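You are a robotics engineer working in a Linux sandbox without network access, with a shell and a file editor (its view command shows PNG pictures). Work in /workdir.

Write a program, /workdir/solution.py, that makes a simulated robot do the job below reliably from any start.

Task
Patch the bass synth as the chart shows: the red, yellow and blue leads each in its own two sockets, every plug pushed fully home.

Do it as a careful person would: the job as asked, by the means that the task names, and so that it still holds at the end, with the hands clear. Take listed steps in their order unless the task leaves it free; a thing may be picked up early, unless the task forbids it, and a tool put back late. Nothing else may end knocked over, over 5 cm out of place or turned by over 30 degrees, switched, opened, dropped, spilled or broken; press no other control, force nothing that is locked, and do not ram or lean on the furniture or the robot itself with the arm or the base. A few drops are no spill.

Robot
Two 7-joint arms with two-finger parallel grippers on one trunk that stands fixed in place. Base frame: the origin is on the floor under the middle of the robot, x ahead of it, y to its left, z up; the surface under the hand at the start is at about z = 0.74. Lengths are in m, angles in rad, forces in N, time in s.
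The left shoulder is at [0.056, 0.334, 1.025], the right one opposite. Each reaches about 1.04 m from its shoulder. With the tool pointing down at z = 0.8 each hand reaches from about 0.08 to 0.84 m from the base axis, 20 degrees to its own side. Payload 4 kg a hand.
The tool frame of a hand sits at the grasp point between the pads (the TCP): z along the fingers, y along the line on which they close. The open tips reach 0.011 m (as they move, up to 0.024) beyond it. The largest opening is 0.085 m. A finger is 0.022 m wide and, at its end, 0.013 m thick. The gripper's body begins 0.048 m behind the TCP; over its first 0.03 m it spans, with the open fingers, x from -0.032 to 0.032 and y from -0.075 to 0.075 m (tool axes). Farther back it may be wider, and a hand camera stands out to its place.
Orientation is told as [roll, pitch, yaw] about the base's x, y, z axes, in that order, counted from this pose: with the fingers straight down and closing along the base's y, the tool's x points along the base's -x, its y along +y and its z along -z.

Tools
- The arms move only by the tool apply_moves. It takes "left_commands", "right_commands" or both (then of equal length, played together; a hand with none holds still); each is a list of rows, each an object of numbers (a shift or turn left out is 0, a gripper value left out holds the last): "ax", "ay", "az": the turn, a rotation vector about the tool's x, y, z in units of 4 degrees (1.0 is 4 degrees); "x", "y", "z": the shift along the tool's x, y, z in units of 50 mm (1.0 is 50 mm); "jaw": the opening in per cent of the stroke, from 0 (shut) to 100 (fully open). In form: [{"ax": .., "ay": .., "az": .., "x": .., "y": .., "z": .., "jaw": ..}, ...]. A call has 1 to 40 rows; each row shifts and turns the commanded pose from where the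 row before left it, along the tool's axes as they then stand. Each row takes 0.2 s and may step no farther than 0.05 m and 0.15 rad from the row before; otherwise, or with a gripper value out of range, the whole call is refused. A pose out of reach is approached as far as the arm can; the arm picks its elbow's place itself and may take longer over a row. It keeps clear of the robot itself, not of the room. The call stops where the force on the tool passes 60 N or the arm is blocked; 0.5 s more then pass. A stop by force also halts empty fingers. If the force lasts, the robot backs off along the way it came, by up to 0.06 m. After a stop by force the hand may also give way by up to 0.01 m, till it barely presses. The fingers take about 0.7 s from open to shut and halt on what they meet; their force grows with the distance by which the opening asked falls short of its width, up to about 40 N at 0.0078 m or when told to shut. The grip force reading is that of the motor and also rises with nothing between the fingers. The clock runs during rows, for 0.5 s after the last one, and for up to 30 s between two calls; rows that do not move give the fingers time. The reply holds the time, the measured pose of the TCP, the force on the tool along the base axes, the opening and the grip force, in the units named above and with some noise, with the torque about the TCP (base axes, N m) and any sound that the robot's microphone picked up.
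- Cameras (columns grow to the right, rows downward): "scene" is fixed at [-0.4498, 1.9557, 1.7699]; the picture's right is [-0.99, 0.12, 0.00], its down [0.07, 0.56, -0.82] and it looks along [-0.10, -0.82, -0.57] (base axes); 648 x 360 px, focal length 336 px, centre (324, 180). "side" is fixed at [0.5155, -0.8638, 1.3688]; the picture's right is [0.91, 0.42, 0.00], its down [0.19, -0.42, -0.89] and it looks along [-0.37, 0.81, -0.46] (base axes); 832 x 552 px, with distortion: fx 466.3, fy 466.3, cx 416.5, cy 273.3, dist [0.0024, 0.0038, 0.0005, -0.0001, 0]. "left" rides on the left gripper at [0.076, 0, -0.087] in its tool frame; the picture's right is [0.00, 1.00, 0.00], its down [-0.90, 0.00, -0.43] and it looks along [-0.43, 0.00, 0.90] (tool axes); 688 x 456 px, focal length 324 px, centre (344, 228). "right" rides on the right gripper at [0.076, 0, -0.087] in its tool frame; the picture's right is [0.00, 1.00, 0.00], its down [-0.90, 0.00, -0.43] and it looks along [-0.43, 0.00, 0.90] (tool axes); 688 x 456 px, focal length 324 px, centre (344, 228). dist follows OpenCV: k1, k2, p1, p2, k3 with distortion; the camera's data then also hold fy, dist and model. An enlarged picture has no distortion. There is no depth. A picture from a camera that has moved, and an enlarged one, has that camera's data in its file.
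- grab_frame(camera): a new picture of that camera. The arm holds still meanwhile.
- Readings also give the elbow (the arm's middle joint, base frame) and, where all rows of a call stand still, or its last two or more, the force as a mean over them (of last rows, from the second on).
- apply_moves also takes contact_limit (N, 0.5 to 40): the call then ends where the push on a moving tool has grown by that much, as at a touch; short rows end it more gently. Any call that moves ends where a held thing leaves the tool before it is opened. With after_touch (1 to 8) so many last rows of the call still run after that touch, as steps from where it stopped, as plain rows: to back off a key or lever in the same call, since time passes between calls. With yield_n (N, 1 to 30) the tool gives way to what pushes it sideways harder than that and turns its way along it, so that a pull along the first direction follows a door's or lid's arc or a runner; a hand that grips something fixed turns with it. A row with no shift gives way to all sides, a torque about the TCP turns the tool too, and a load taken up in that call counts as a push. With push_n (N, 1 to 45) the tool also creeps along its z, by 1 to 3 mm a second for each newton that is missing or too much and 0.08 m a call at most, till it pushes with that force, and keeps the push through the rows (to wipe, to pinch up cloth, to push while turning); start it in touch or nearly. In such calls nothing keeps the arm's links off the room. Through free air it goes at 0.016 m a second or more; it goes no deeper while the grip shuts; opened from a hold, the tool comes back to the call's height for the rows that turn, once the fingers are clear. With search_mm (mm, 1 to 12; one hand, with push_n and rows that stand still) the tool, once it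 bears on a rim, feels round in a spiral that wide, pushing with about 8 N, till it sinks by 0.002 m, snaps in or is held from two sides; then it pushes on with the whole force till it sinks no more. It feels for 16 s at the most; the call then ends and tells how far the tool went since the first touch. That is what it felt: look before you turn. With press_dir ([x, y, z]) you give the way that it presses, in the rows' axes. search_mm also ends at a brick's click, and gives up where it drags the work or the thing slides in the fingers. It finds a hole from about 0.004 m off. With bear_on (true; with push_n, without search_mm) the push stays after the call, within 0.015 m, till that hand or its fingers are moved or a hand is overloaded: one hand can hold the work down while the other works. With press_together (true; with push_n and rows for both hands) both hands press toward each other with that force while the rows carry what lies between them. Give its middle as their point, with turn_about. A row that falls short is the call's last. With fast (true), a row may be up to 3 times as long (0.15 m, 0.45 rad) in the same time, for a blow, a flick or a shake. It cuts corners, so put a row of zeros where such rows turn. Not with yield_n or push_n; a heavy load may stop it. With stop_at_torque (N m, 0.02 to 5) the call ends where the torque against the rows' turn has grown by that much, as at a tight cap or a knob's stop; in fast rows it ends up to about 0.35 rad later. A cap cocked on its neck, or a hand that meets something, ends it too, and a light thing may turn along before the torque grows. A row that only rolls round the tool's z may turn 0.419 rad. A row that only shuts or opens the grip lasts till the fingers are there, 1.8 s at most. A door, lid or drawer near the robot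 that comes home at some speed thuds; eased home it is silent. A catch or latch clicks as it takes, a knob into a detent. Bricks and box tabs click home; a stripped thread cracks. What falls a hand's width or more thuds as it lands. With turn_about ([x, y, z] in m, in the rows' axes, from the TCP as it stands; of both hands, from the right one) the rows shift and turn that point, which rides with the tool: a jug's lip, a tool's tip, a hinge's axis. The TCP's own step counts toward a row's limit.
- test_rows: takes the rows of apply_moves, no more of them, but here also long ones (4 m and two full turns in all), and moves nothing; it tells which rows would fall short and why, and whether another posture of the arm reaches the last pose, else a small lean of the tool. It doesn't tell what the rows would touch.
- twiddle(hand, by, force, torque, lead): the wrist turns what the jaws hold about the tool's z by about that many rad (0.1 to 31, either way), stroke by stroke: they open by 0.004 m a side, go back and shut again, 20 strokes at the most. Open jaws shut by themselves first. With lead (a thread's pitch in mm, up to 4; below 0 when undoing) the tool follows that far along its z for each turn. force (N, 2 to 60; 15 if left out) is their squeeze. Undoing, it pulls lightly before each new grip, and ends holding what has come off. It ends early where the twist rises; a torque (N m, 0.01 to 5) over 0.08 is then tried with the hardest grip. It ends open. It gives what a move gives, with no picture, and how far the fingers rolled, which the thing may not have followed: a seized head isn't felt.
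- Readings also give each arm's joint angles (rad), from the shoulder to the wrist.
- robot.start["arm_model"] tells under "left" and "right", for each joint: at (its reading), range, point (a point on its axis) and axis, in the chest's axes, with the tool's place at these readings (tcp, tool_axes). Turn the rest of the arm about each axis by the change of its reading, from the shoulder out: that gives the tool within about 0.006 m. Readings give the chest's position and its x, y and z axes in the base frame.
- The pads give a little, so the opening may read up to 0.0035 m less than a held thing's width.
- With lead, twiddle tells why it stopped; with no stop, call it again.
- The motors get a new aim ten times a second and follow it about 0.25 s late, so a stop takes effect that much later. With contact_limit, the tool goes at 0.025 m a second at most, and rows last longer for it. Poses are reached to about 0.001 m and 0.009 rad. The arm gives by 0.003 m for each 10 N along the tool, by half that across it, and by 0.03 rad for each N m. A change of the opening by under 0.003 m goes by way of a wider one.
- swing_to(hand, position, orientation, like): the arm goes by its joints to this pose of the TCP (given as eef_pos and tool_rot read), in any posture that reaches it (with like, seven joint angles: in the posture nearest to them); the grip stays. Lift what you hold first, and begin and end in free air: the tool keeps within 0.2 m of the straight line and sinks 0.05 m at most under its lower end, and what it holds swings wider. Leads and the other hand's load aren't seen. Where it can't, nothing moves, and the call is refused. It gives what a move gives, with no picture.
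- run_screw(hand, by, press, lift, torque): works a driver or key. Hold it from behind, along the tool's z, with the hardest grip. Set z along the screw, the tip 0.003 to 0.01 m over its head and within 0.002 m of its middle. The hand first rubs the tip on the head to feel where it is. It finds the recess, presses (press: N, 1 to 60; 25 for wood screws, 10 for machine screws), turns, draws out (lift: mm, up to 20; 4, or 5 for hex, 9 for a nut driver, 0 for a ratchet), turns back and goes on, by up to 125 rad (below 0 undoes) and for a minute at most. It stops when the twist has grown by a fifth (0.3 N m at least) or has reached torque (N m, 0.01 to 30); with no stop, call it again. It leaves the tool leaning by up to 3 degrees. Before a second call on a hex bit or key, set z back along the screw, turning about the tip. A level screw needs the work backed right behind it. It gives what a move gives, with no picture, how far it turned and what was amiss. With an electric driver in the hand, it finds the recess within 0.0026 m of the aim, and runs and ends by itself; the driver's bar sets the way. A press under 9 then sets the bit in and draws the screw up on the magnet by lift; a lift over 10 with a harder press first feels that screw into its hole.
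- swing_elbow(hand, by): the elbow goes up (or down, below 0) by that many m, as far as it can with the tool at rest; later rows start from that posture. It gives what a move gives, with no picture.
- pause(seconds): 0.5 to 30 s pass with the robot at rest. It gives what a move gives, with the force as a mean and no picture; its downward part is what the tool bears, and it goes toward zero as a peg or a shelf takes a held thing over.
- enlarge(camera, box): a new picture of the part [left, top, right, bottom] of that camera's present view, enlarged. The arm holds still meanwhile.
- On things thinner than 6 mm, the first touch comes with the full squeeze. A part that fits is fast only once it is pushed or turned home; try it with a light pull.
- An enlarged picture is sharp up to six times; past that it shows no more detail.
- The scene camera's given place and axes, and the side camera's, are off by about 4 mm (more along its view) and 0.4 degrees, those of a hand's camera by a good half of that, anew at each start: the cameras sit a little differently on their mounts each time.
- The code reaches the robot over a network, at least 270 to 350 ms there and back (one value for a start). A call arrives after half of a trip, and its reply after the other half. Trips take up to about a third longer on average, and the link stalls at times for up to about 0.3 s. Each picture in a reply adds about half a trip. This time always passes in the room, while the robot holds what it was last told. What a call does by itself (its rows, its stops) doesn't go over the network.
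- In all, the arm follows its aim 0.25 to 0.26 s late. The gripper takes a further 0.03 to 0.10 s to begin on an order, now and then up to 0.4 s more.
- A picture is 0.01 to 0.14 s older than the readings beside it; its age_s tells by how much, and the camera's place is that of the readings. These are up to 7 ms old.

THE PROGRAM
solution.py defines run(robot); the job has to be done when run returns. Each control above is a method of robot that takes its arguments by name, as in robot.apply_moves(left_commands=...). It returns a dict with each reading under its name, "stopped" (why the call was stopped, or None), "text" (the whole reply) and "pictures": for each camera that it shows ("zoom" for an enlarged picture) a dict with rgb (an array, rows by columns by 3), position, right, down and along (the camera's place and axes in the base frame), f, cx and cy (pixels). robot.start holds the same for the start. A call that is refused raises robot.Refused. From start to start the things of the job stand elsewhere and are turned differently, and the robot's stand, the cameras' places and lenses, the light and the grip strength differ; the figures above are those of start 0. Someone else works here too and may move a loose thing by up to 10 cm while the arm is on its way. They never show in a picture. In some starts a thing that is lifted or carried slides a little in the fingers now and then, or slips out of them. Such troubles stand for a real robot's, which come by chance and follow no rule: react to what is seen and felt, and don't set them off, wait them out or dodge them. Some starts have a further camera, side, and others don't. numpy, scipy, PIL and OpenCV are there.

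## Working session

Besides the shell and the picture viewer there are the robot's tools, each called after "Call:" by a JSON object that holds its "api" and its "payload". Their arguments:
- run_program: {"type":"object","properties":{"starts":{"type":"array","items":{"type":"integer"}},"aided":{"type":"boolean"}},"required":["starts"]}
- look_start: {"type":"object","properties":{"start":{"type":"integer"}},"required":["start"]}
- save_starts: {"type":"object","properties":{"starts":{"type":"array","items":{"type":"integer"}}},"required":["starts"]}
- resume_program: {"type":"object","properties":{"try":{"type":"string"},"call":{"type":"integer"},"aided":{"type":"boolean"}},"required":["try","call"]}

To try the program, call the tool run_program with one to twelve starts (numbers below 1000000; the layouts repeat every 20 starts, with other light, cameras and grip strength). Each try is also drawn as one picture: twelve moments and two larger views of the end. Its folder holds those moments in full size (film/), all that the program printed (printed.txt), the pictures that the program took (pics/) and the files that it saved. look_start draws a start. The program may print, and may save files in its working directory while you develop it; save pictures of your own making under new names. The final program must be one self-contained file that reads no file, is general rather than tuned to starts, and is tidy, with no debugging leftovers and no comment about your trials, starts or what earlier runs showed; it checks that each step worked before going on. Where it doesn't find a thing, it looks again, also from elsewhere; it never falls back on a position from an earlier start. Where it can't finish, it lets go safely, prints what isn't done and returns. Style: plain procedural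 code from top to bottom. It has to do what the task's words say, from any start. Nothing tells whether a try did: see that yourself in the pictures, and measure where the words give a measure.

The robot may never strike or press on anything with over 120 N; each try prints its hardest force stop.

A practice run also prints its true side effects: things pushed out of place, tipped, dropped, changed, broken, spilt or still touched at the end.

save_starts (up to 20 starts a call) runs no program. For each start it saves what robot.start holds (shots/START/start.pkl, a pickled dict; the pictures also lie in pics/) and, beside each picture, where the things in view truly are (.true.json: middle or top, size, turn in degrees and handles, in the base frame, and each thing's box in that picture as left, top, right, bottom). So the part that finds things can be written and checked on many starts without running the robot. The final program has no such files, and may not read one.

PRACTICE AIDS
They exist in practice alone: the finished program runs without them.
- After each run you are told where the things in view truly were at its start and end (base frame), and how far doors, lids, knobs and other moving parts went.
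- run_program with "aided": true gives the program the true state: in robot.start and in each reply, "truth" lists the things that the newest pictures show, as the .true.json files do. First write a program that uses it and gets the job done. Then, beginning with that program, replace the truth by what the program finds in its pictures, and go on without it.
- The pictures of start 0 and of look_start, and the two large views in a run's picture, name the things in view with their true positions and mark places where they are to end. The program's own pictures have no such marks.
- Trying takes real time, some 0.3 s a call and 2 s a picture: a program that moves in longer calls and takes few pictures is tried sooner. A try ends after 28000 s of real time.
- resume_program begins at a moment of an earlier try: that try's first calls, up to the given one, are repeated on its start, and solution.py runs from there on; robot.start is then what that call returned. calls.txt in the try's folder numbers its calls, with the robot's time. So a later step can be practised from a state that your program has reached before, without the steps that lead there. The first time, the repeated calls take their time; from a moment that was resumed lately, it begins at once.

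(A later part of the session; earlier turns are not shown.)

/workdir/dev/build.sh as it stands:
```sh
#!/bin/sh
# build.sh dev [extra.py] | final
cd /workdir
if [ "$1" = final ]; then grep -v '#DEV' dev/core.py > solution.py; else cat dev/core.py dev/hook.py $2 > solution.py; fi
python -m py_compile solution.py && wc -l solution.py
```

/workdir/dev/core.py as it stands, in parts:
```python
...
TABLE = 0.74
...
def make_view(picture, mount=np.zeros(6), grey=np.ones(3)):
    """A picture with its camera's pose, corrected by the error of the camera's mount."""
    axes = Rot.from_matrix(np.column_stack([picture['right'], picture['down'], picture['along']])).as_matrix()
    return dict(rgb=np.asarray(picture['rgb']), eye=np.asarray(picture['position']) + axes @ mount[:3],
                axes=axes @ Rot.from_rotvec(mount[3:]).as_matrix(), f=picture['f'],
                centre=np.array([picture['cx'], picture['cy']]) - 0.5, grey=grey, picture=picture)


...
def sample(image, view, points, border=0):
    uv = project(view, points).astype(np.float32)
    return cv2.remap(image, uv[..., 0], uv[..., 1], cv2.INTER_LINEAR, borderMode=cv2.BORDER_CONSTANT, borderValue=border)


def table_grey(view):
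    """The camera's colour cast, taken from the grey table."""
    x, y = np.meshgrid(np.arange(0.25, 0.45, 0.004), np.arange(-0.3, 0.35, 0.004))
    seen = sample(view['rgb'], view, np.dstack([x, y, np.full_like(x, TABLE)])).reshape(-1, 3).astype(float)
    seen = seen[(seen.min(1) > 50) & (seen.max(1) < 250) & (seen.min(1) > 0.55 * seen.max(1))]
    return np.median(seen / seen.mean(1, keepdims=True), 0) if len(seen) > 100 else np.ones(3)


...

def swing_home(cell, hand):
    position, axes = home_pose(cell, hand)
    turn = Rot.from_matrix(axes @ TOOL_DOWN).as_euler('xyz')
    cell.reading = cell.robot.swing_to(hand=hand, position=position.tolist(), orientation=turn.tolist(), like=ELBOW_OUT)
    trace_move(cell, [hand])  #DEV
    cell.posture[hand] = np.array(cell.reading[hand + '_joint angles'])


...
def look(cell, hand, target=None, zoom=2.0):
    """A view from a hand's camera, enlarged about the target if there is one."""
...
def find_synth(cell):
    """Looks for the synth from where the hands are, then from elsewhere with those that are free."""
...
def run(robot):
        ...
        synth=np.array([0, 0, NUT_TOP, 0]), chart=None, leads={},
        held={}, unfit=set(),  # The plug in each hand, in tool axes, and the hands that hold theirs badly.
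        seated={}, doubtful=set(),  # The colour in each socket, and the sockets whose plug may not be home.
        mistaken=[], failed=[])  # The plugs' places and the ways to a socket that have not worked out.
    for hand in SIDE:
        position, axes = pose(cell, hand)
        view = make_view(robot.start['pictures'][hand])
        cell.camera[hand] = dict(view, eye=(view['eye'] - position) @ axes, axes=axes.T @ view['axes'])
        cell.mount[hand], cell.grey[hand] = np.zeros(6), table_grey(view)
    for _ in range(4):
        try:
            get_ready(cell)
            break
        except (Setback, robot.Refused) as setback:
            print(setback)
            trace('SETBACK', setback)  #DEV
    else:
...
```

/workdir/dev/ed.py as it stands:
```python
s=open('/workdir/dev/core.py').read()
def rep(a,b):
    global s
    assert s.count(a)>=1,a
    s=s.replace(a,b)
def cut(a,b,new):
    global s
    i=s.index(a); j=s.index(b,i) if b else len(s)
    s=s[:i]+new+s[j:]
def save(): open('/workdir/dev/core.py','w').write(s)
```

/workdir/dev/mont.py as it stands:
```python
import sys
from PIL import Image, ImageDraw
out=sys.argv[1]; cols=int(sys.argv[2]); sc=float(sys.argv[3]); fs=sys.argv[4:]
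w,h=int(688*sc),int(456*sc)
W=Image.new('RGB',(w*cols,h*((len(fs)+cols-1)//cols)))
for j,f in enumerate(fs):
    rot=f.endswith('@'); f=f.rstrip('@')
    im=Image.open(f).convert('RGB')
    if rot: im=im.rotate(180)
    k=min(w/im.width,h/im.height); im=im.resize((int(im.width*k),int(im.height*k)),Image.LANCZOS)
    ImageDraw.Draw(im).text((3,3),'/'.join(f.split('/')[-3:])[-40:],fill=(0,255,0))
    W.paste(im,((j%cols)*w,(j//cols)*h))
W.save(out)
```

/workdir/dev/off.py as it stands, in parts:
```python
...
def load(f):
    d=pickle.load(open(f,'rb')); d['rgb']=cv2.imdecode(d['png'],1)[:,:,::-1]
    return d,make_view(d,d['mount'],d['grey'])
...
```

Call:
{"api": "save_starts", "payload": {"starts": [33000,33001,33002,33003,33004,33005,33006,33007,33008,33009,33010,33011,33012,33013,33014,33015,33016,33017,33018,33019]}}

```text
shots/33000: start.pkl, pics/000_scene.true.json, pics/000_right.true.json, pics/000_left.true.json, pics/000_side.true.json
shots/33001: start.pkl, pics/000_scene.true.json, pics/000_right.true.json, pics/000_left.true.json, pics/000_side.true.json
shots/33002: start.pkl, pics/000_scene.true.json, pics/000_right.true.json, pics/000_left.true.json, pics/000_side.true.json
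shots/33003: start.pkl, pics/000_scene.true.json, pics/000_right.true.json, pics/000_left.true.json, pics/000_side.true.json
shots/33004: start.pkl, pics/000_scene.true.json, pics/000_right.true.json, pics/000_left.true.json, pics/000_side.true.json
shots/33005: start.pkl, pics/000_scene.true.json, pics/000_right.true.json, pics/000_left.true.json, pics/000_side.true.json
shots/33006: start.pkl, pics/000_scene.true.json, pics/000_right.true.json, pics/000_left.true.json, pics/000_side.true.json
shots/33007: start.pkl, pics/000_scene.true.json, pics/000_right.true.json, pics/000_left.true.json, pics/000_side.true.json
shots/33008: start.pkl, pics/000_scene.true.json, pics/000_right.true.json, pics/000_left.true.json, pics/000_side.true.json
shots/33009: start.pkl, pics/000_scene.true.json, pics/000_right.true.json, pics/000_left.true.json, pics/000_side.true.json
shots/33010: start.pkl, pics/000_scene.true.json, pics/000_right.true.json, pics/000_left.true.json, pics/000_side.true.json
shots/33011: start.pkl, pics/000_scene.true.json, pics/000_right.true.json, pics/000_left.true.json, pics/000_side.true.json
shots/33012: start.pkl, pics/000_scene.true.json, pics/000_right.true.json, pics/000_left.true.json, pics/000_side.true.json
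shots/33013: start.pkl, pics/000_scene.true.json, pics/000_right.true.json, pics/000_left.true.json, pics/000_side.true.json
shots/33014: start.pkl, pics/000_scene.true.json, pics/000_right.true.json, pics/000_left.true.json, pics/000_side.true.json
shots/33015: start.pkl, pics/000_scene.true.json, pics/000_right.true.json, pics/000_left.true.json, pics/000_side.true.json
shots/33016: start.pkl, pics/000_scene.true.json, pics/000_right.true.json, pics/000_left.true.json, pics/000_side.true.json
shots/33017: start.pkl, pics/000_scene.true.json, pics/000_right.true.json, pics/000_left.true.json, pics/000_side.true.json
shots/33018: start.pkl, pics/000_scene.true.json, pics/000_right.true.json, pics/000_left.true.json, pics/000_side.true.json
shots/33019: start.pkl, pics/000_scene.true.json, pics/000_right.true.json, pics/000_left.true.json, pics/000_side.true.json
```

Call:
{"api": "save_starts", "payload": {"starts": [34000,34001,34002,34003,34004,34005,34006,34007,34008,34009,34010,34011,34012,34013,34014,34015,34016,34017,34018,34019]}}

```text
shots/34000: start.pkl, pics/000_scene.true.json, pics/000_right.true.json, pics/000_left.true.json, pics/000_side.true.json
shots/34001: start.pkl, pics/000_scene.true.json, pics/000_right.true.json, pics/000_left.true.json, pics/000_side.true.json
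shots/34002: start.pkl, pics/000_scene.true.json, pics/000_right.true.json, pics/000_left.true.json, pics/000_side.true.json
shots/34003: start.pkl, pics/000_scene.true.json, pics/000_right.true.json, pics/000_left.true.json, pics/000_side.true.json
shots/34004: start.pkl, pics/000_scene.true.json, pics/000_right.true.json, pics/000_left.true.json, pics/000_side.true.json
shots/34005: start.pkl, pics/000_scene.true.json, pics/000_right.true.json, pics/000_left.true.json, pics/000_side.true.json
shots/34006: start.pkl, pics/000_scene.true.json, pics/000_right.true.json, pics/000_left.true.json, pics/000_side.true.json
shots/34007: start.pkl, pics/000_scene.true.json, pics/000_right.true.json, pics/000_left.true.json, pics/000_side.true.json
shots/34008: start.pkl, pics/000_scene.true.json, pics/000_right.true.json, pics/000_left.true.json, pics/000_side.true.json
shots/34009: start.pkl, pics/000_scene.true.json, pics/000_right.true.json, pics/000_left.true.json, pics/000_side.true.json
shots/34010: start.pkl, pics/000_scene.true.json, pics/000_right.true.json, pics/000_left.true.json, pics/000_side.true.json
shots/34011: start.pkl, pics/000_scene.true.json, pics/000_right.true.json, pics/000_left.true.json, pics/000_side.true.json
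shots/34012: start.pkl, pics/000_scene.true.json, pics/000_right.true.json, pics/000_left.true.json, pics/000_side.true.json
shots/34013: start.pkl, pics/000_scene.true.json, pics/000_right.true.json, pics/000_left.true.json, pics/000_side.true.json
shots/34014: start.pkl, pics/000_scene.true.json, pics/000_right.true.json, pics/000_left.true.json, pics/000_side.true.json
shots/34015: start.pkl, pics/000_scene.true.json, pics/000_right.true.json, pics/000_left.true.json, pics/000_side.true.json
shots/34016: start.pkl, pics/000_scene.true.json, pics/000_right.true.json, pics/000_left.true.json, pics/000_side.true.json
shots/34017: start.pkl, pics/000_scene.true.json, pics/000_right.true.json, pics/000_left.true.json, pics/000_side.true.json
shots/34018: start.pkl, pics/000_scene.true.json, pics/000_right.true.json, pics/000_left.true.json, pics/000_side.true.json
shots/34019: start.pkl, pics/000_scene.true.json, pics/000_right.true.json, pics/000_left.true.json, pics/000_side.true.json
```

Call:
{"api": "save_starts", "payload": {"starts": [35000,35001,35002,35003,35004,35005,35006,35007,35008,35009,35010,35011,35012,35013,35014,35015,35016,35017,35018,35019]}}

```text
shots/35000: start.pkl, pics/000_scene.true.json, pics/000_right.true.json, pics/000_left.true.json, pics/000_side.true.json
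shots/35001: start.pkl, pics/000_scene.true.json, pics/000_right.true.json, pics/000_left.true.json, pics/000_side.true.json
shots/35002: start.pkl, pics/000_scene.true.json, pics/000_right.true.json, pics/000_left.true.json, pics/000_side.true.json
shots/35003: start.pkl, pics/000_scene.true.json, pics/000_right.true.json, pics/000_left.true.json, pics/000_side.true.json
shots/35004: start.pkl, pics/000_scene.true.json, pics/000_right.true.json, pics/000_left.true.json, pics/000_side.true.json
shots/35005: start.pkl, pics/000_scene.true.json, pics/000_right.true.json, pics/000_left.true.json, pics/000_side.true.json
shots/35006: start.pkl, pics/000_scene.true.json, pics/000_right.true.json, pics/000_left.true.json, pics/000_side.true.json
shots/35007: start.pkl, pics/000_scene.true.json, pics/000_right.true.json, pics/000_left.true.json, pics/000_side.true.json
shots/35008: start.pkl, pics/000_scene.true.json, pics/000_right.true.json, pics/000_left.true.json, pics/000_side.true.json
shots/35009: start.pkl, pics/000_scene.true.json, pics/000_right.true.json, pics/000_left.true.json, pics/000_side.true.json
shots/35010: start.pkl, pics/000_scene.true.json, pics/000_right.true.json, pics/000_left.true.json, pics/000_side.true.json
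shots/35011: start.pkl, pics/000_scene.true.json, pics/000_right.true.json, pics/000_left.true.json, pics/000_side.true.json
shots/35012: start.pkl, pics/000_scene.true.json, pics/000_right.true.json, pics/000_left.true.json, pics/000_side.true.json
shots/35013: start.pkl, pics/000_scene.true.json, pics/000_right.true.json, pics/000_left.true.json, pics/000_side.true.json
shots/35014: start.pkl, pics/000_scene.true.json, pics/000_right.true.json, pics/000_left.true.json, pics/000_side.true.json
shots/35015: start.pkl, pics/000_scene.true.json, pics/000_right.true.json, pics/000_left.true.json, pics/000_side.true.json
shots/35016: start.pkl, pics/000_scene.true.json, pics/000_right.true.json, pics/000_left.true.json, pics/000_side.true.json
shots/35017: start.pkl, pics/000_scene.true.json, pics/000_right.true.json, pics/000_left.true.json, pics/000_side.true.json
shots/35018: start.pkl, pics/000_scene.true.json, pics/000_right.true.json, pics/000_left.true.json, pics/000_side.true.json
shots/35019: start.pkl, pics/000_scene.true.json, pics/000_right.true.json, pics/000_left.true.json, pics/000_side.true.json
```

```bash
cd /workdir; cat dev/off.py; cat > dev/t_light.py <<'EOF'
exec(open('/workdir/dev/off.py').read())
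import pickle, glob, sys
rows=[]
for d in sorted(glob.glob('shots/*'), key=lambda s:int(s.split('/')[1])):
    st=pickle.load(open(d+'/start.pkl','rb'))
    for h in ('left','right'):
        v=make_view(st['pictures'][h]); rgb=v['rgb'].astype(np.float32)
        x, y = np.meshgrid(np.arange(0.25, 0.45, 0.004), np.arange(-0.3, 0.35, 0.004))
        seen = sample(v['rgb'], v, np.dstack([x, y, np.full_like(x, TABLE)])).reshape(-1, 3).astype(float)
        seen = seen[(seen.min(1) > 20) & (seen.min(1) > 0.55 * seen.max(1))]
        g=table_grey(v); lev=np.median(seen.mean(1)) if len(seen)>50 else np.nan
        grey=rgb.mean(2); hp=grey-cv2.GaussianBlur(grey,(0,0),1.5); noise=np.median(np.abs(hp))*1.48
        a=np.hypot(*np.gradient(cv2.GaussianBlur(grey,(0,0),0.5))); b=np.hypot(*np.gradient(cv2.GaussianBlur(grey,(0,0),2.0)))
        m=b>np.percentile(b,98); sharp=np.percentile(a[m],90)/np.percentile(b[m],90)
        rows.append((int(d.split('/')[1]),h=='right',lev,g[0],g[1],g[2],noise,sharp,(rgb.max(2)>=254).mean(),v['f']))
R=np.array(rows,float); np.save('/tmp/light.npy',R)
np.set_printoptions(precision=3,suppress=True,linewidth=200)
for k,n in enumerate('lev r g b noise sharp sat f'.split(),2):
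    o=np.argsort(R[:,k]); o=o[~np.isnan(R[o,k])]
    print(n, np.nanpercentile(R[:,k],[0,5,50,95,100]), 'low',[(int(R[i,0]),'LR'[int(R[i,1])]) for i in o[:4]],'high',[(int(R[i,0]),'LR'[int(R[i,1])]) for i in o[-4:]])
EOF
python dev/t_light.py
```

```text
import sys,pickle,glob,time
exec(open('/workdir/dev/core.py').read())
np.set_printoptions(precision=3,suppress=True,linewidth=200)
def trace(*a): pass
def load(f):
    d=pickle.load(open(f,'rb')); d['rgb']=cv2.imdecode(d['png'],1)[:,:,::-1]
    return d,make_view(d,d['mount'],d['grey'])
def draw(v,plug,name):
    im=np.ascontiguousarray(v['rgb'][:,:,::-1]).copy(); pts,n,shown=outline(plug,v['eye'])
    for u,w in zip(project(v,pts[shown]),project(v,(pts+n*0.0006)[shown])):
        cv2.line(im,tuple(int(k) for k in np.round(u)),tuple(int(k) for k in np.round(w)),(0,255,0),1)
    cv2.circle(im,tuple(int(k) for k in np.round(project(v,plug[0]+plug[1]*MIDDLE))),2,(255,0,255),-1)
    cv2.imwrite(name,im)
def truth_err(d,plug):
    c=plug[0]+plug[1]*(MIDDLE-0.039); ts=[t for t in d['truth'] if t['name']=='patch plug']
    if not ts: return 'no truth'
    t=min(ts,key=lambda t:np.linalg.norm(t['centre']-c))
    return f"err {np.round((c-t['centre'])*1000,1)} tilt {np.degrees(np.arccos(abs(plug[1,2]))):.1f}/{t['tilt']}"
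lev [ 79.167 101.983 122.667 151.017 177.667] low [(33015, 'R'), (35017, 'R'), (32014, 'L'), (31018, 'L')] high [(34016, 'R'), (33004, 'R'), (30017, 'R'), (35006, 'L')]
r [1.    1.036 1.1   1.16  1.275] low [(31007, 'R'), (35004, 'R'), (31012, 'R'), (30008, 'L')] high [(33013, 'L'), (35005, 'L'), (10, 'R'), (35017, 'L')]
g [0.972 0.984 1.    1.017 1.028] low [(30000, 'R'), (35005, 'L'), (33001, 'L'), (35003, 'R')] high [(35019, 'L'), (33000, 'L'), (34002, 'R'), (34004, 'R')]
b [0.738 0.846 0.897 0.963 0.989] low [(35017, 'L'), (10, 'R'), (33009, 'R'), (30007, 'L')] high [(35004, 'R'), (31012, 'R'), (32008, 'R'), (31007, 'R')]
noise [0.882 0.932 1.111 1.327 1.647] low [(17, 'L'), (32011, 'L'), (35015, 'L'), (33007, 'L')] high [(30002, 'R'), (30006, 'R'), (33000, 'R'), (30017, 'R')]
sharp [1.783 1.963 2.55  3.083 3.411] low [(30017, 'R'), (35015, 'L'), (4, 'L'), (30012, 'L')] high [(32001, 'L'), (33002, 'L'), (9, 'R'), (30013, 'R')]
sat [0.    0.    0.001 0.01  0.051] low [(35017, 'R'), (35015, 'L'), (35013, 'R'), (2, 'L')] high [(30017, 'R'), (33019, 'L'), (35009, 'R'), (35006, 'L')]
f [324.4 324.4 324.4 324.4 324.4] low [(0, 'L'), (0, 'R'), (1, 'L'), (1, 'R')] high [(35018, 'L'), (35018, 'R'), (35019, 'L'), (35019, 'R')]
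```

```bash
cd /workdir; sh dev/build.sh dev; python dev/mont.py /tmp/v/ext.png 4 0.5 shots/33015/pics/000_right.png shots/35017/pics/000_right.png shots/35017/pics/000_left.png shots/35006/pics/000_left.png shots/30017/pics/000_right.png shots/35015/pics/000_left.png shots/30013/pics/000_right.png shots/33002/pics/000_left.png shots/32001/pics/000_left.png shots/31007/pics/000_right.png shots/33019/pics/000_left.png shots/32014/pics/000_left.png
```

```text
1484 solution.py
```

View /tmp/v/ext.png

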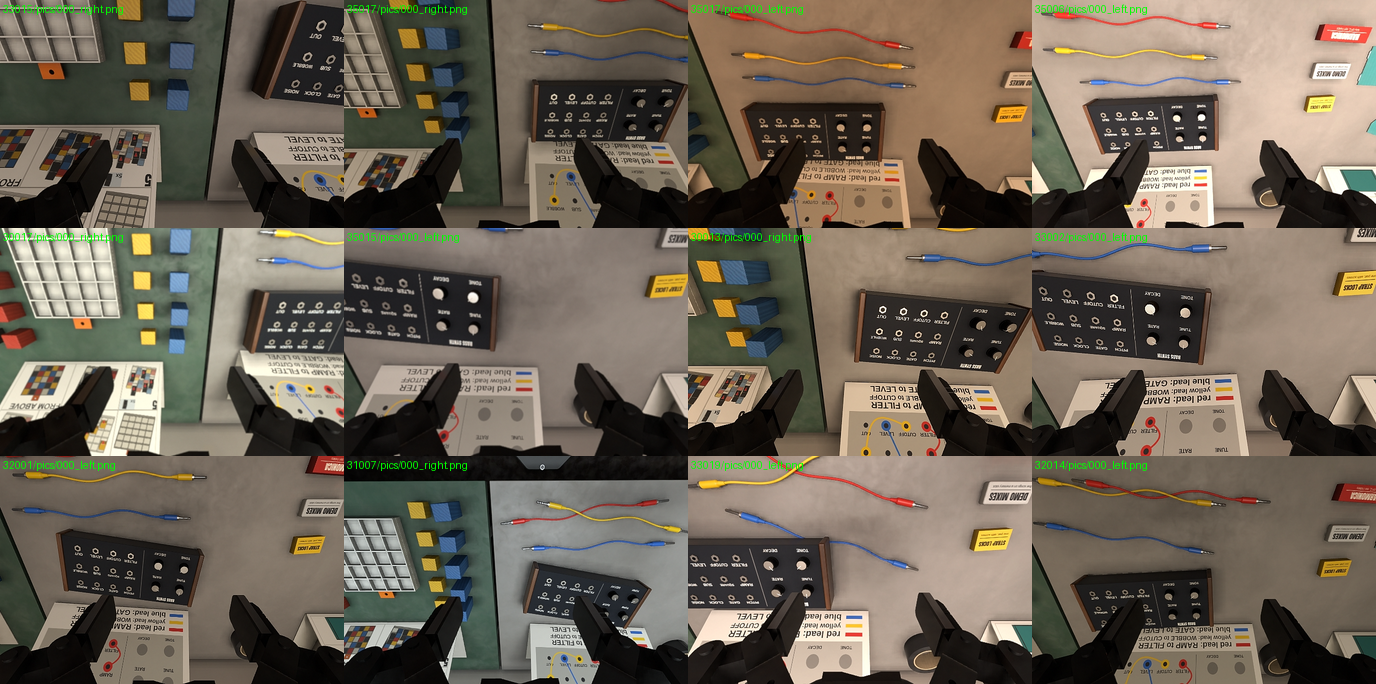

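```bash
cd /workdir; python - <<'EOF'
exec(open('dev/ed.py').read())
rep("""        swing_home(cell, hand)
    if not find_synth(cell):""", """        swing_home(cell, hand)
        cell.grey[hand] = table_grey(look(cell, hand))
    if not find_synth(cell):""")
rep("cell.mount[hand], cell.grey[hand] = np.zeros(6), table_grey(view)", "cell.mount[hand], cell.grey[hand] = np.zeros(6), np.ones(3)")
save()
EOF
python - <<'EOF'
exec(open('/workdir/dev/off.py').read())
for r in sorted(glob.glob('/workdir/runs/02[89]_start*')+glob.glob('/workdir/runs/032_start*')):
    out=[]
    for f in sorted(glob.glob(r+'/v00[1-9].pkl')+glob.glob(r+'/v01[0-2].pkl')):
        d,v=load(f)
        if d['caller'] in('find_synth','<genexpr>','easiest_plug','<listcomp>'): out.append((d['hand'][0],np.round(d['grey'],2).tolist(),np.round(table_grey(v),2).tolist()))
    print(r[-14:],out[:3])
EOF
sh dev/build.sh dev
```

```text
ns/028_start40 [('r', [1.06, 1.01, 0.93], [1.07, 1.01, 0.92]), ('l', [1.08, 0.99, 0.93], [1.08, 0.99, 0.93]), ('r', [1.06, 1.01, 0.93], [1.07, 1.01, 0.92])]
ns/028_start41 [('r', [1.08, 1.0, 0.92], [1.09, 1.0, 0.91]), ('l', [1.12, 1.0, 0.88], [1.12, 1.0, 0.88]), ('r', [1.08, 1.0, 0.92], [1.09, 1.0, 0.91])]
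ns/028_start44 [('r', [1.13, 1.0, 0.86], [1.13, 1.01, 0.86]), ('l', [1.15, 1.0, 0.85], [1.15, 1.0, 0.85]), ('r', [1.13, 1.0, 0.86], [1.13, 1.01, 0.86])]
ns/028_start45 [('r', [1.09, 1.01, 0.9], [1.09, 1.01, 0.9]), ('l', [1.12, 1.01, 0.86], [1.12, 1.01, 0.86]), ('r', [1.09, 1.01, 0.9], [1.09, 1.01, 0.9])]
ns/028_start46 [('r', [1.14, 1.01, 0.85], [1.13, 1.01, 0.86]), ('l', [1.15, 1.01, 0.84], [1.15, 1.01, 0.84]), ('r', [1.14, 1.01, 0.85], [1.13, 1.01, 0.86])]
ns/028_start48 [('r', [1.12, 1.0, 0.88], [1.13, 1.0, 0.87]), ('l', [1.12, 1.02, 0.86], [1.12, 1.02, 0.86]), ('r', [1.12, 1.0, 0.88], [1.13, 1.0, 0.87])]
ns/028_start49 [('r', [1.1, 0.99, 0.91], [1.1, 0.99, 0.91]), ('l', [1.1, 1.0, 0.9], [1.1, 1.0, 0.89]), ('r', [1.1, 0.99, 0.91], [1.1, 0.99, 0.91])]
ns/028_start50 [('r', [1.15, 1.01, 0.84], [1.15, 1.01, 0.84]), ('l', [1.17, 1.0, 0.83], [1.17, 1.0, 0.83]), ('r', [1.15, 1.01, 0.84], [1.15, 1.01, 0.84])]
ns/028_start51 [('r', [1.12, 0.99, 0.88], [1.13, 0.99, 0.88]), ('l', [1.11, 1.0, 0.89], [1.11, 1.01, 0.89]), ('r', [1.12, 0.99, 0.88], [1.13, 0.99, 0.88])]
ns/029_start40 [('r', [1.06, 1.01, 0.93], [1.07, 1.01, 0.92]), ('l', [1.08, 0.99, 0.93], [1.08, 0.99, 0.93]), ('r', [1.06, 1.01, 0.93], [1.07, 1.01, 0.92])]
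ns/029_start41 [('r', [1.08, 1.0, 0.92], [1.09, 1.0, 0.91]), ('l', [1.12, 1.0, 0.88], [1.12, 1.0, 0.88]), ('r', [1.08, 1.0, 0.92], [1.09, 1.0, 0.91])]
ns/029_start43 [('r', [1.16, 0.99, 0.85], [1.16, 0.99, 0.85]), ('l', [1.11, 1.01, 0.88], [1.11, 1.01, 0.89]), ('r', [1.16, 0.99, 0.85], [1.15, 0.99, 0.85])]
ns/029_start44 [('r', [1.13, 1.0, 0.86], [1.13, 1.01, 0.86]), ('l', [1.15, 1.0, 0.85], [1.15, 1.0, 0.85]), ('r', [1.13, 1.0, 0.86], [1.13, 1.01, 0.86])]
ns/029_start47 [('r', [1.06, 1.0, 0.94], [1.06, 1.0, 0.94]), ('l', [1.08, 1.01, 0.92], [1.07, 1.01, 0.92]), ('r', [1.06, 1.0, 0.94], [1.06, 1.0, 0.94])]
ns/029_start48 [('r', [1.12, 1.0, 0.88], [1.13, 1.0, 0.87]), ('l', [1.12, 1.02, 0.86], [1.12, 1.02, 0.86]), ('r', [1.12, 1.0, 0.88], [1.13, 1.0, 0.87])]
ns/029_start50 [('r', [1.15, 1.01, 0.84], [1.15, 1.01, 0.84]), ('l', [1.17, 1.0, 0.83], [1.17, 1.0, 0.83]), ('r', [1.15, 1.01, 0.84], [1.15, 1.01, 0.84])]
ns/029_start54 [('r', [1.11, 0.98, 0.91], [1.11, 0.99, 0.91]), ('l', [1.03, 1.02, 0.95], [1.02, 1.02, 0.95]), ('r', [1.11, 0.98, 0.91], [1.1, 0.99, 0.91])]
uns/032_start0 [('r', [1.13, 1.0, 0.87], [1.13, 1.0, 0.87])]
ns/032_start12 [('r', [1.11, 0.99, 0.9], [1.11, 0.99, 0.9])]
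ns/032_start13 [('r', [1.1, 0.99, 0.91], [1.1, 0.99, 0.91])]
032_start15004 [('r', [1.07, 1.0, 0.93], [1.07, 1.0, 0.93])]
ns/032_start16 [('r', [1.05, 0.99, 0.97], [1.05, 0.99, 0.96])]
uns/032_start2 [('r', [1.09, 1.01, 0.9], [1.1, 1.01, 0.9])]
1485 solution.py
```

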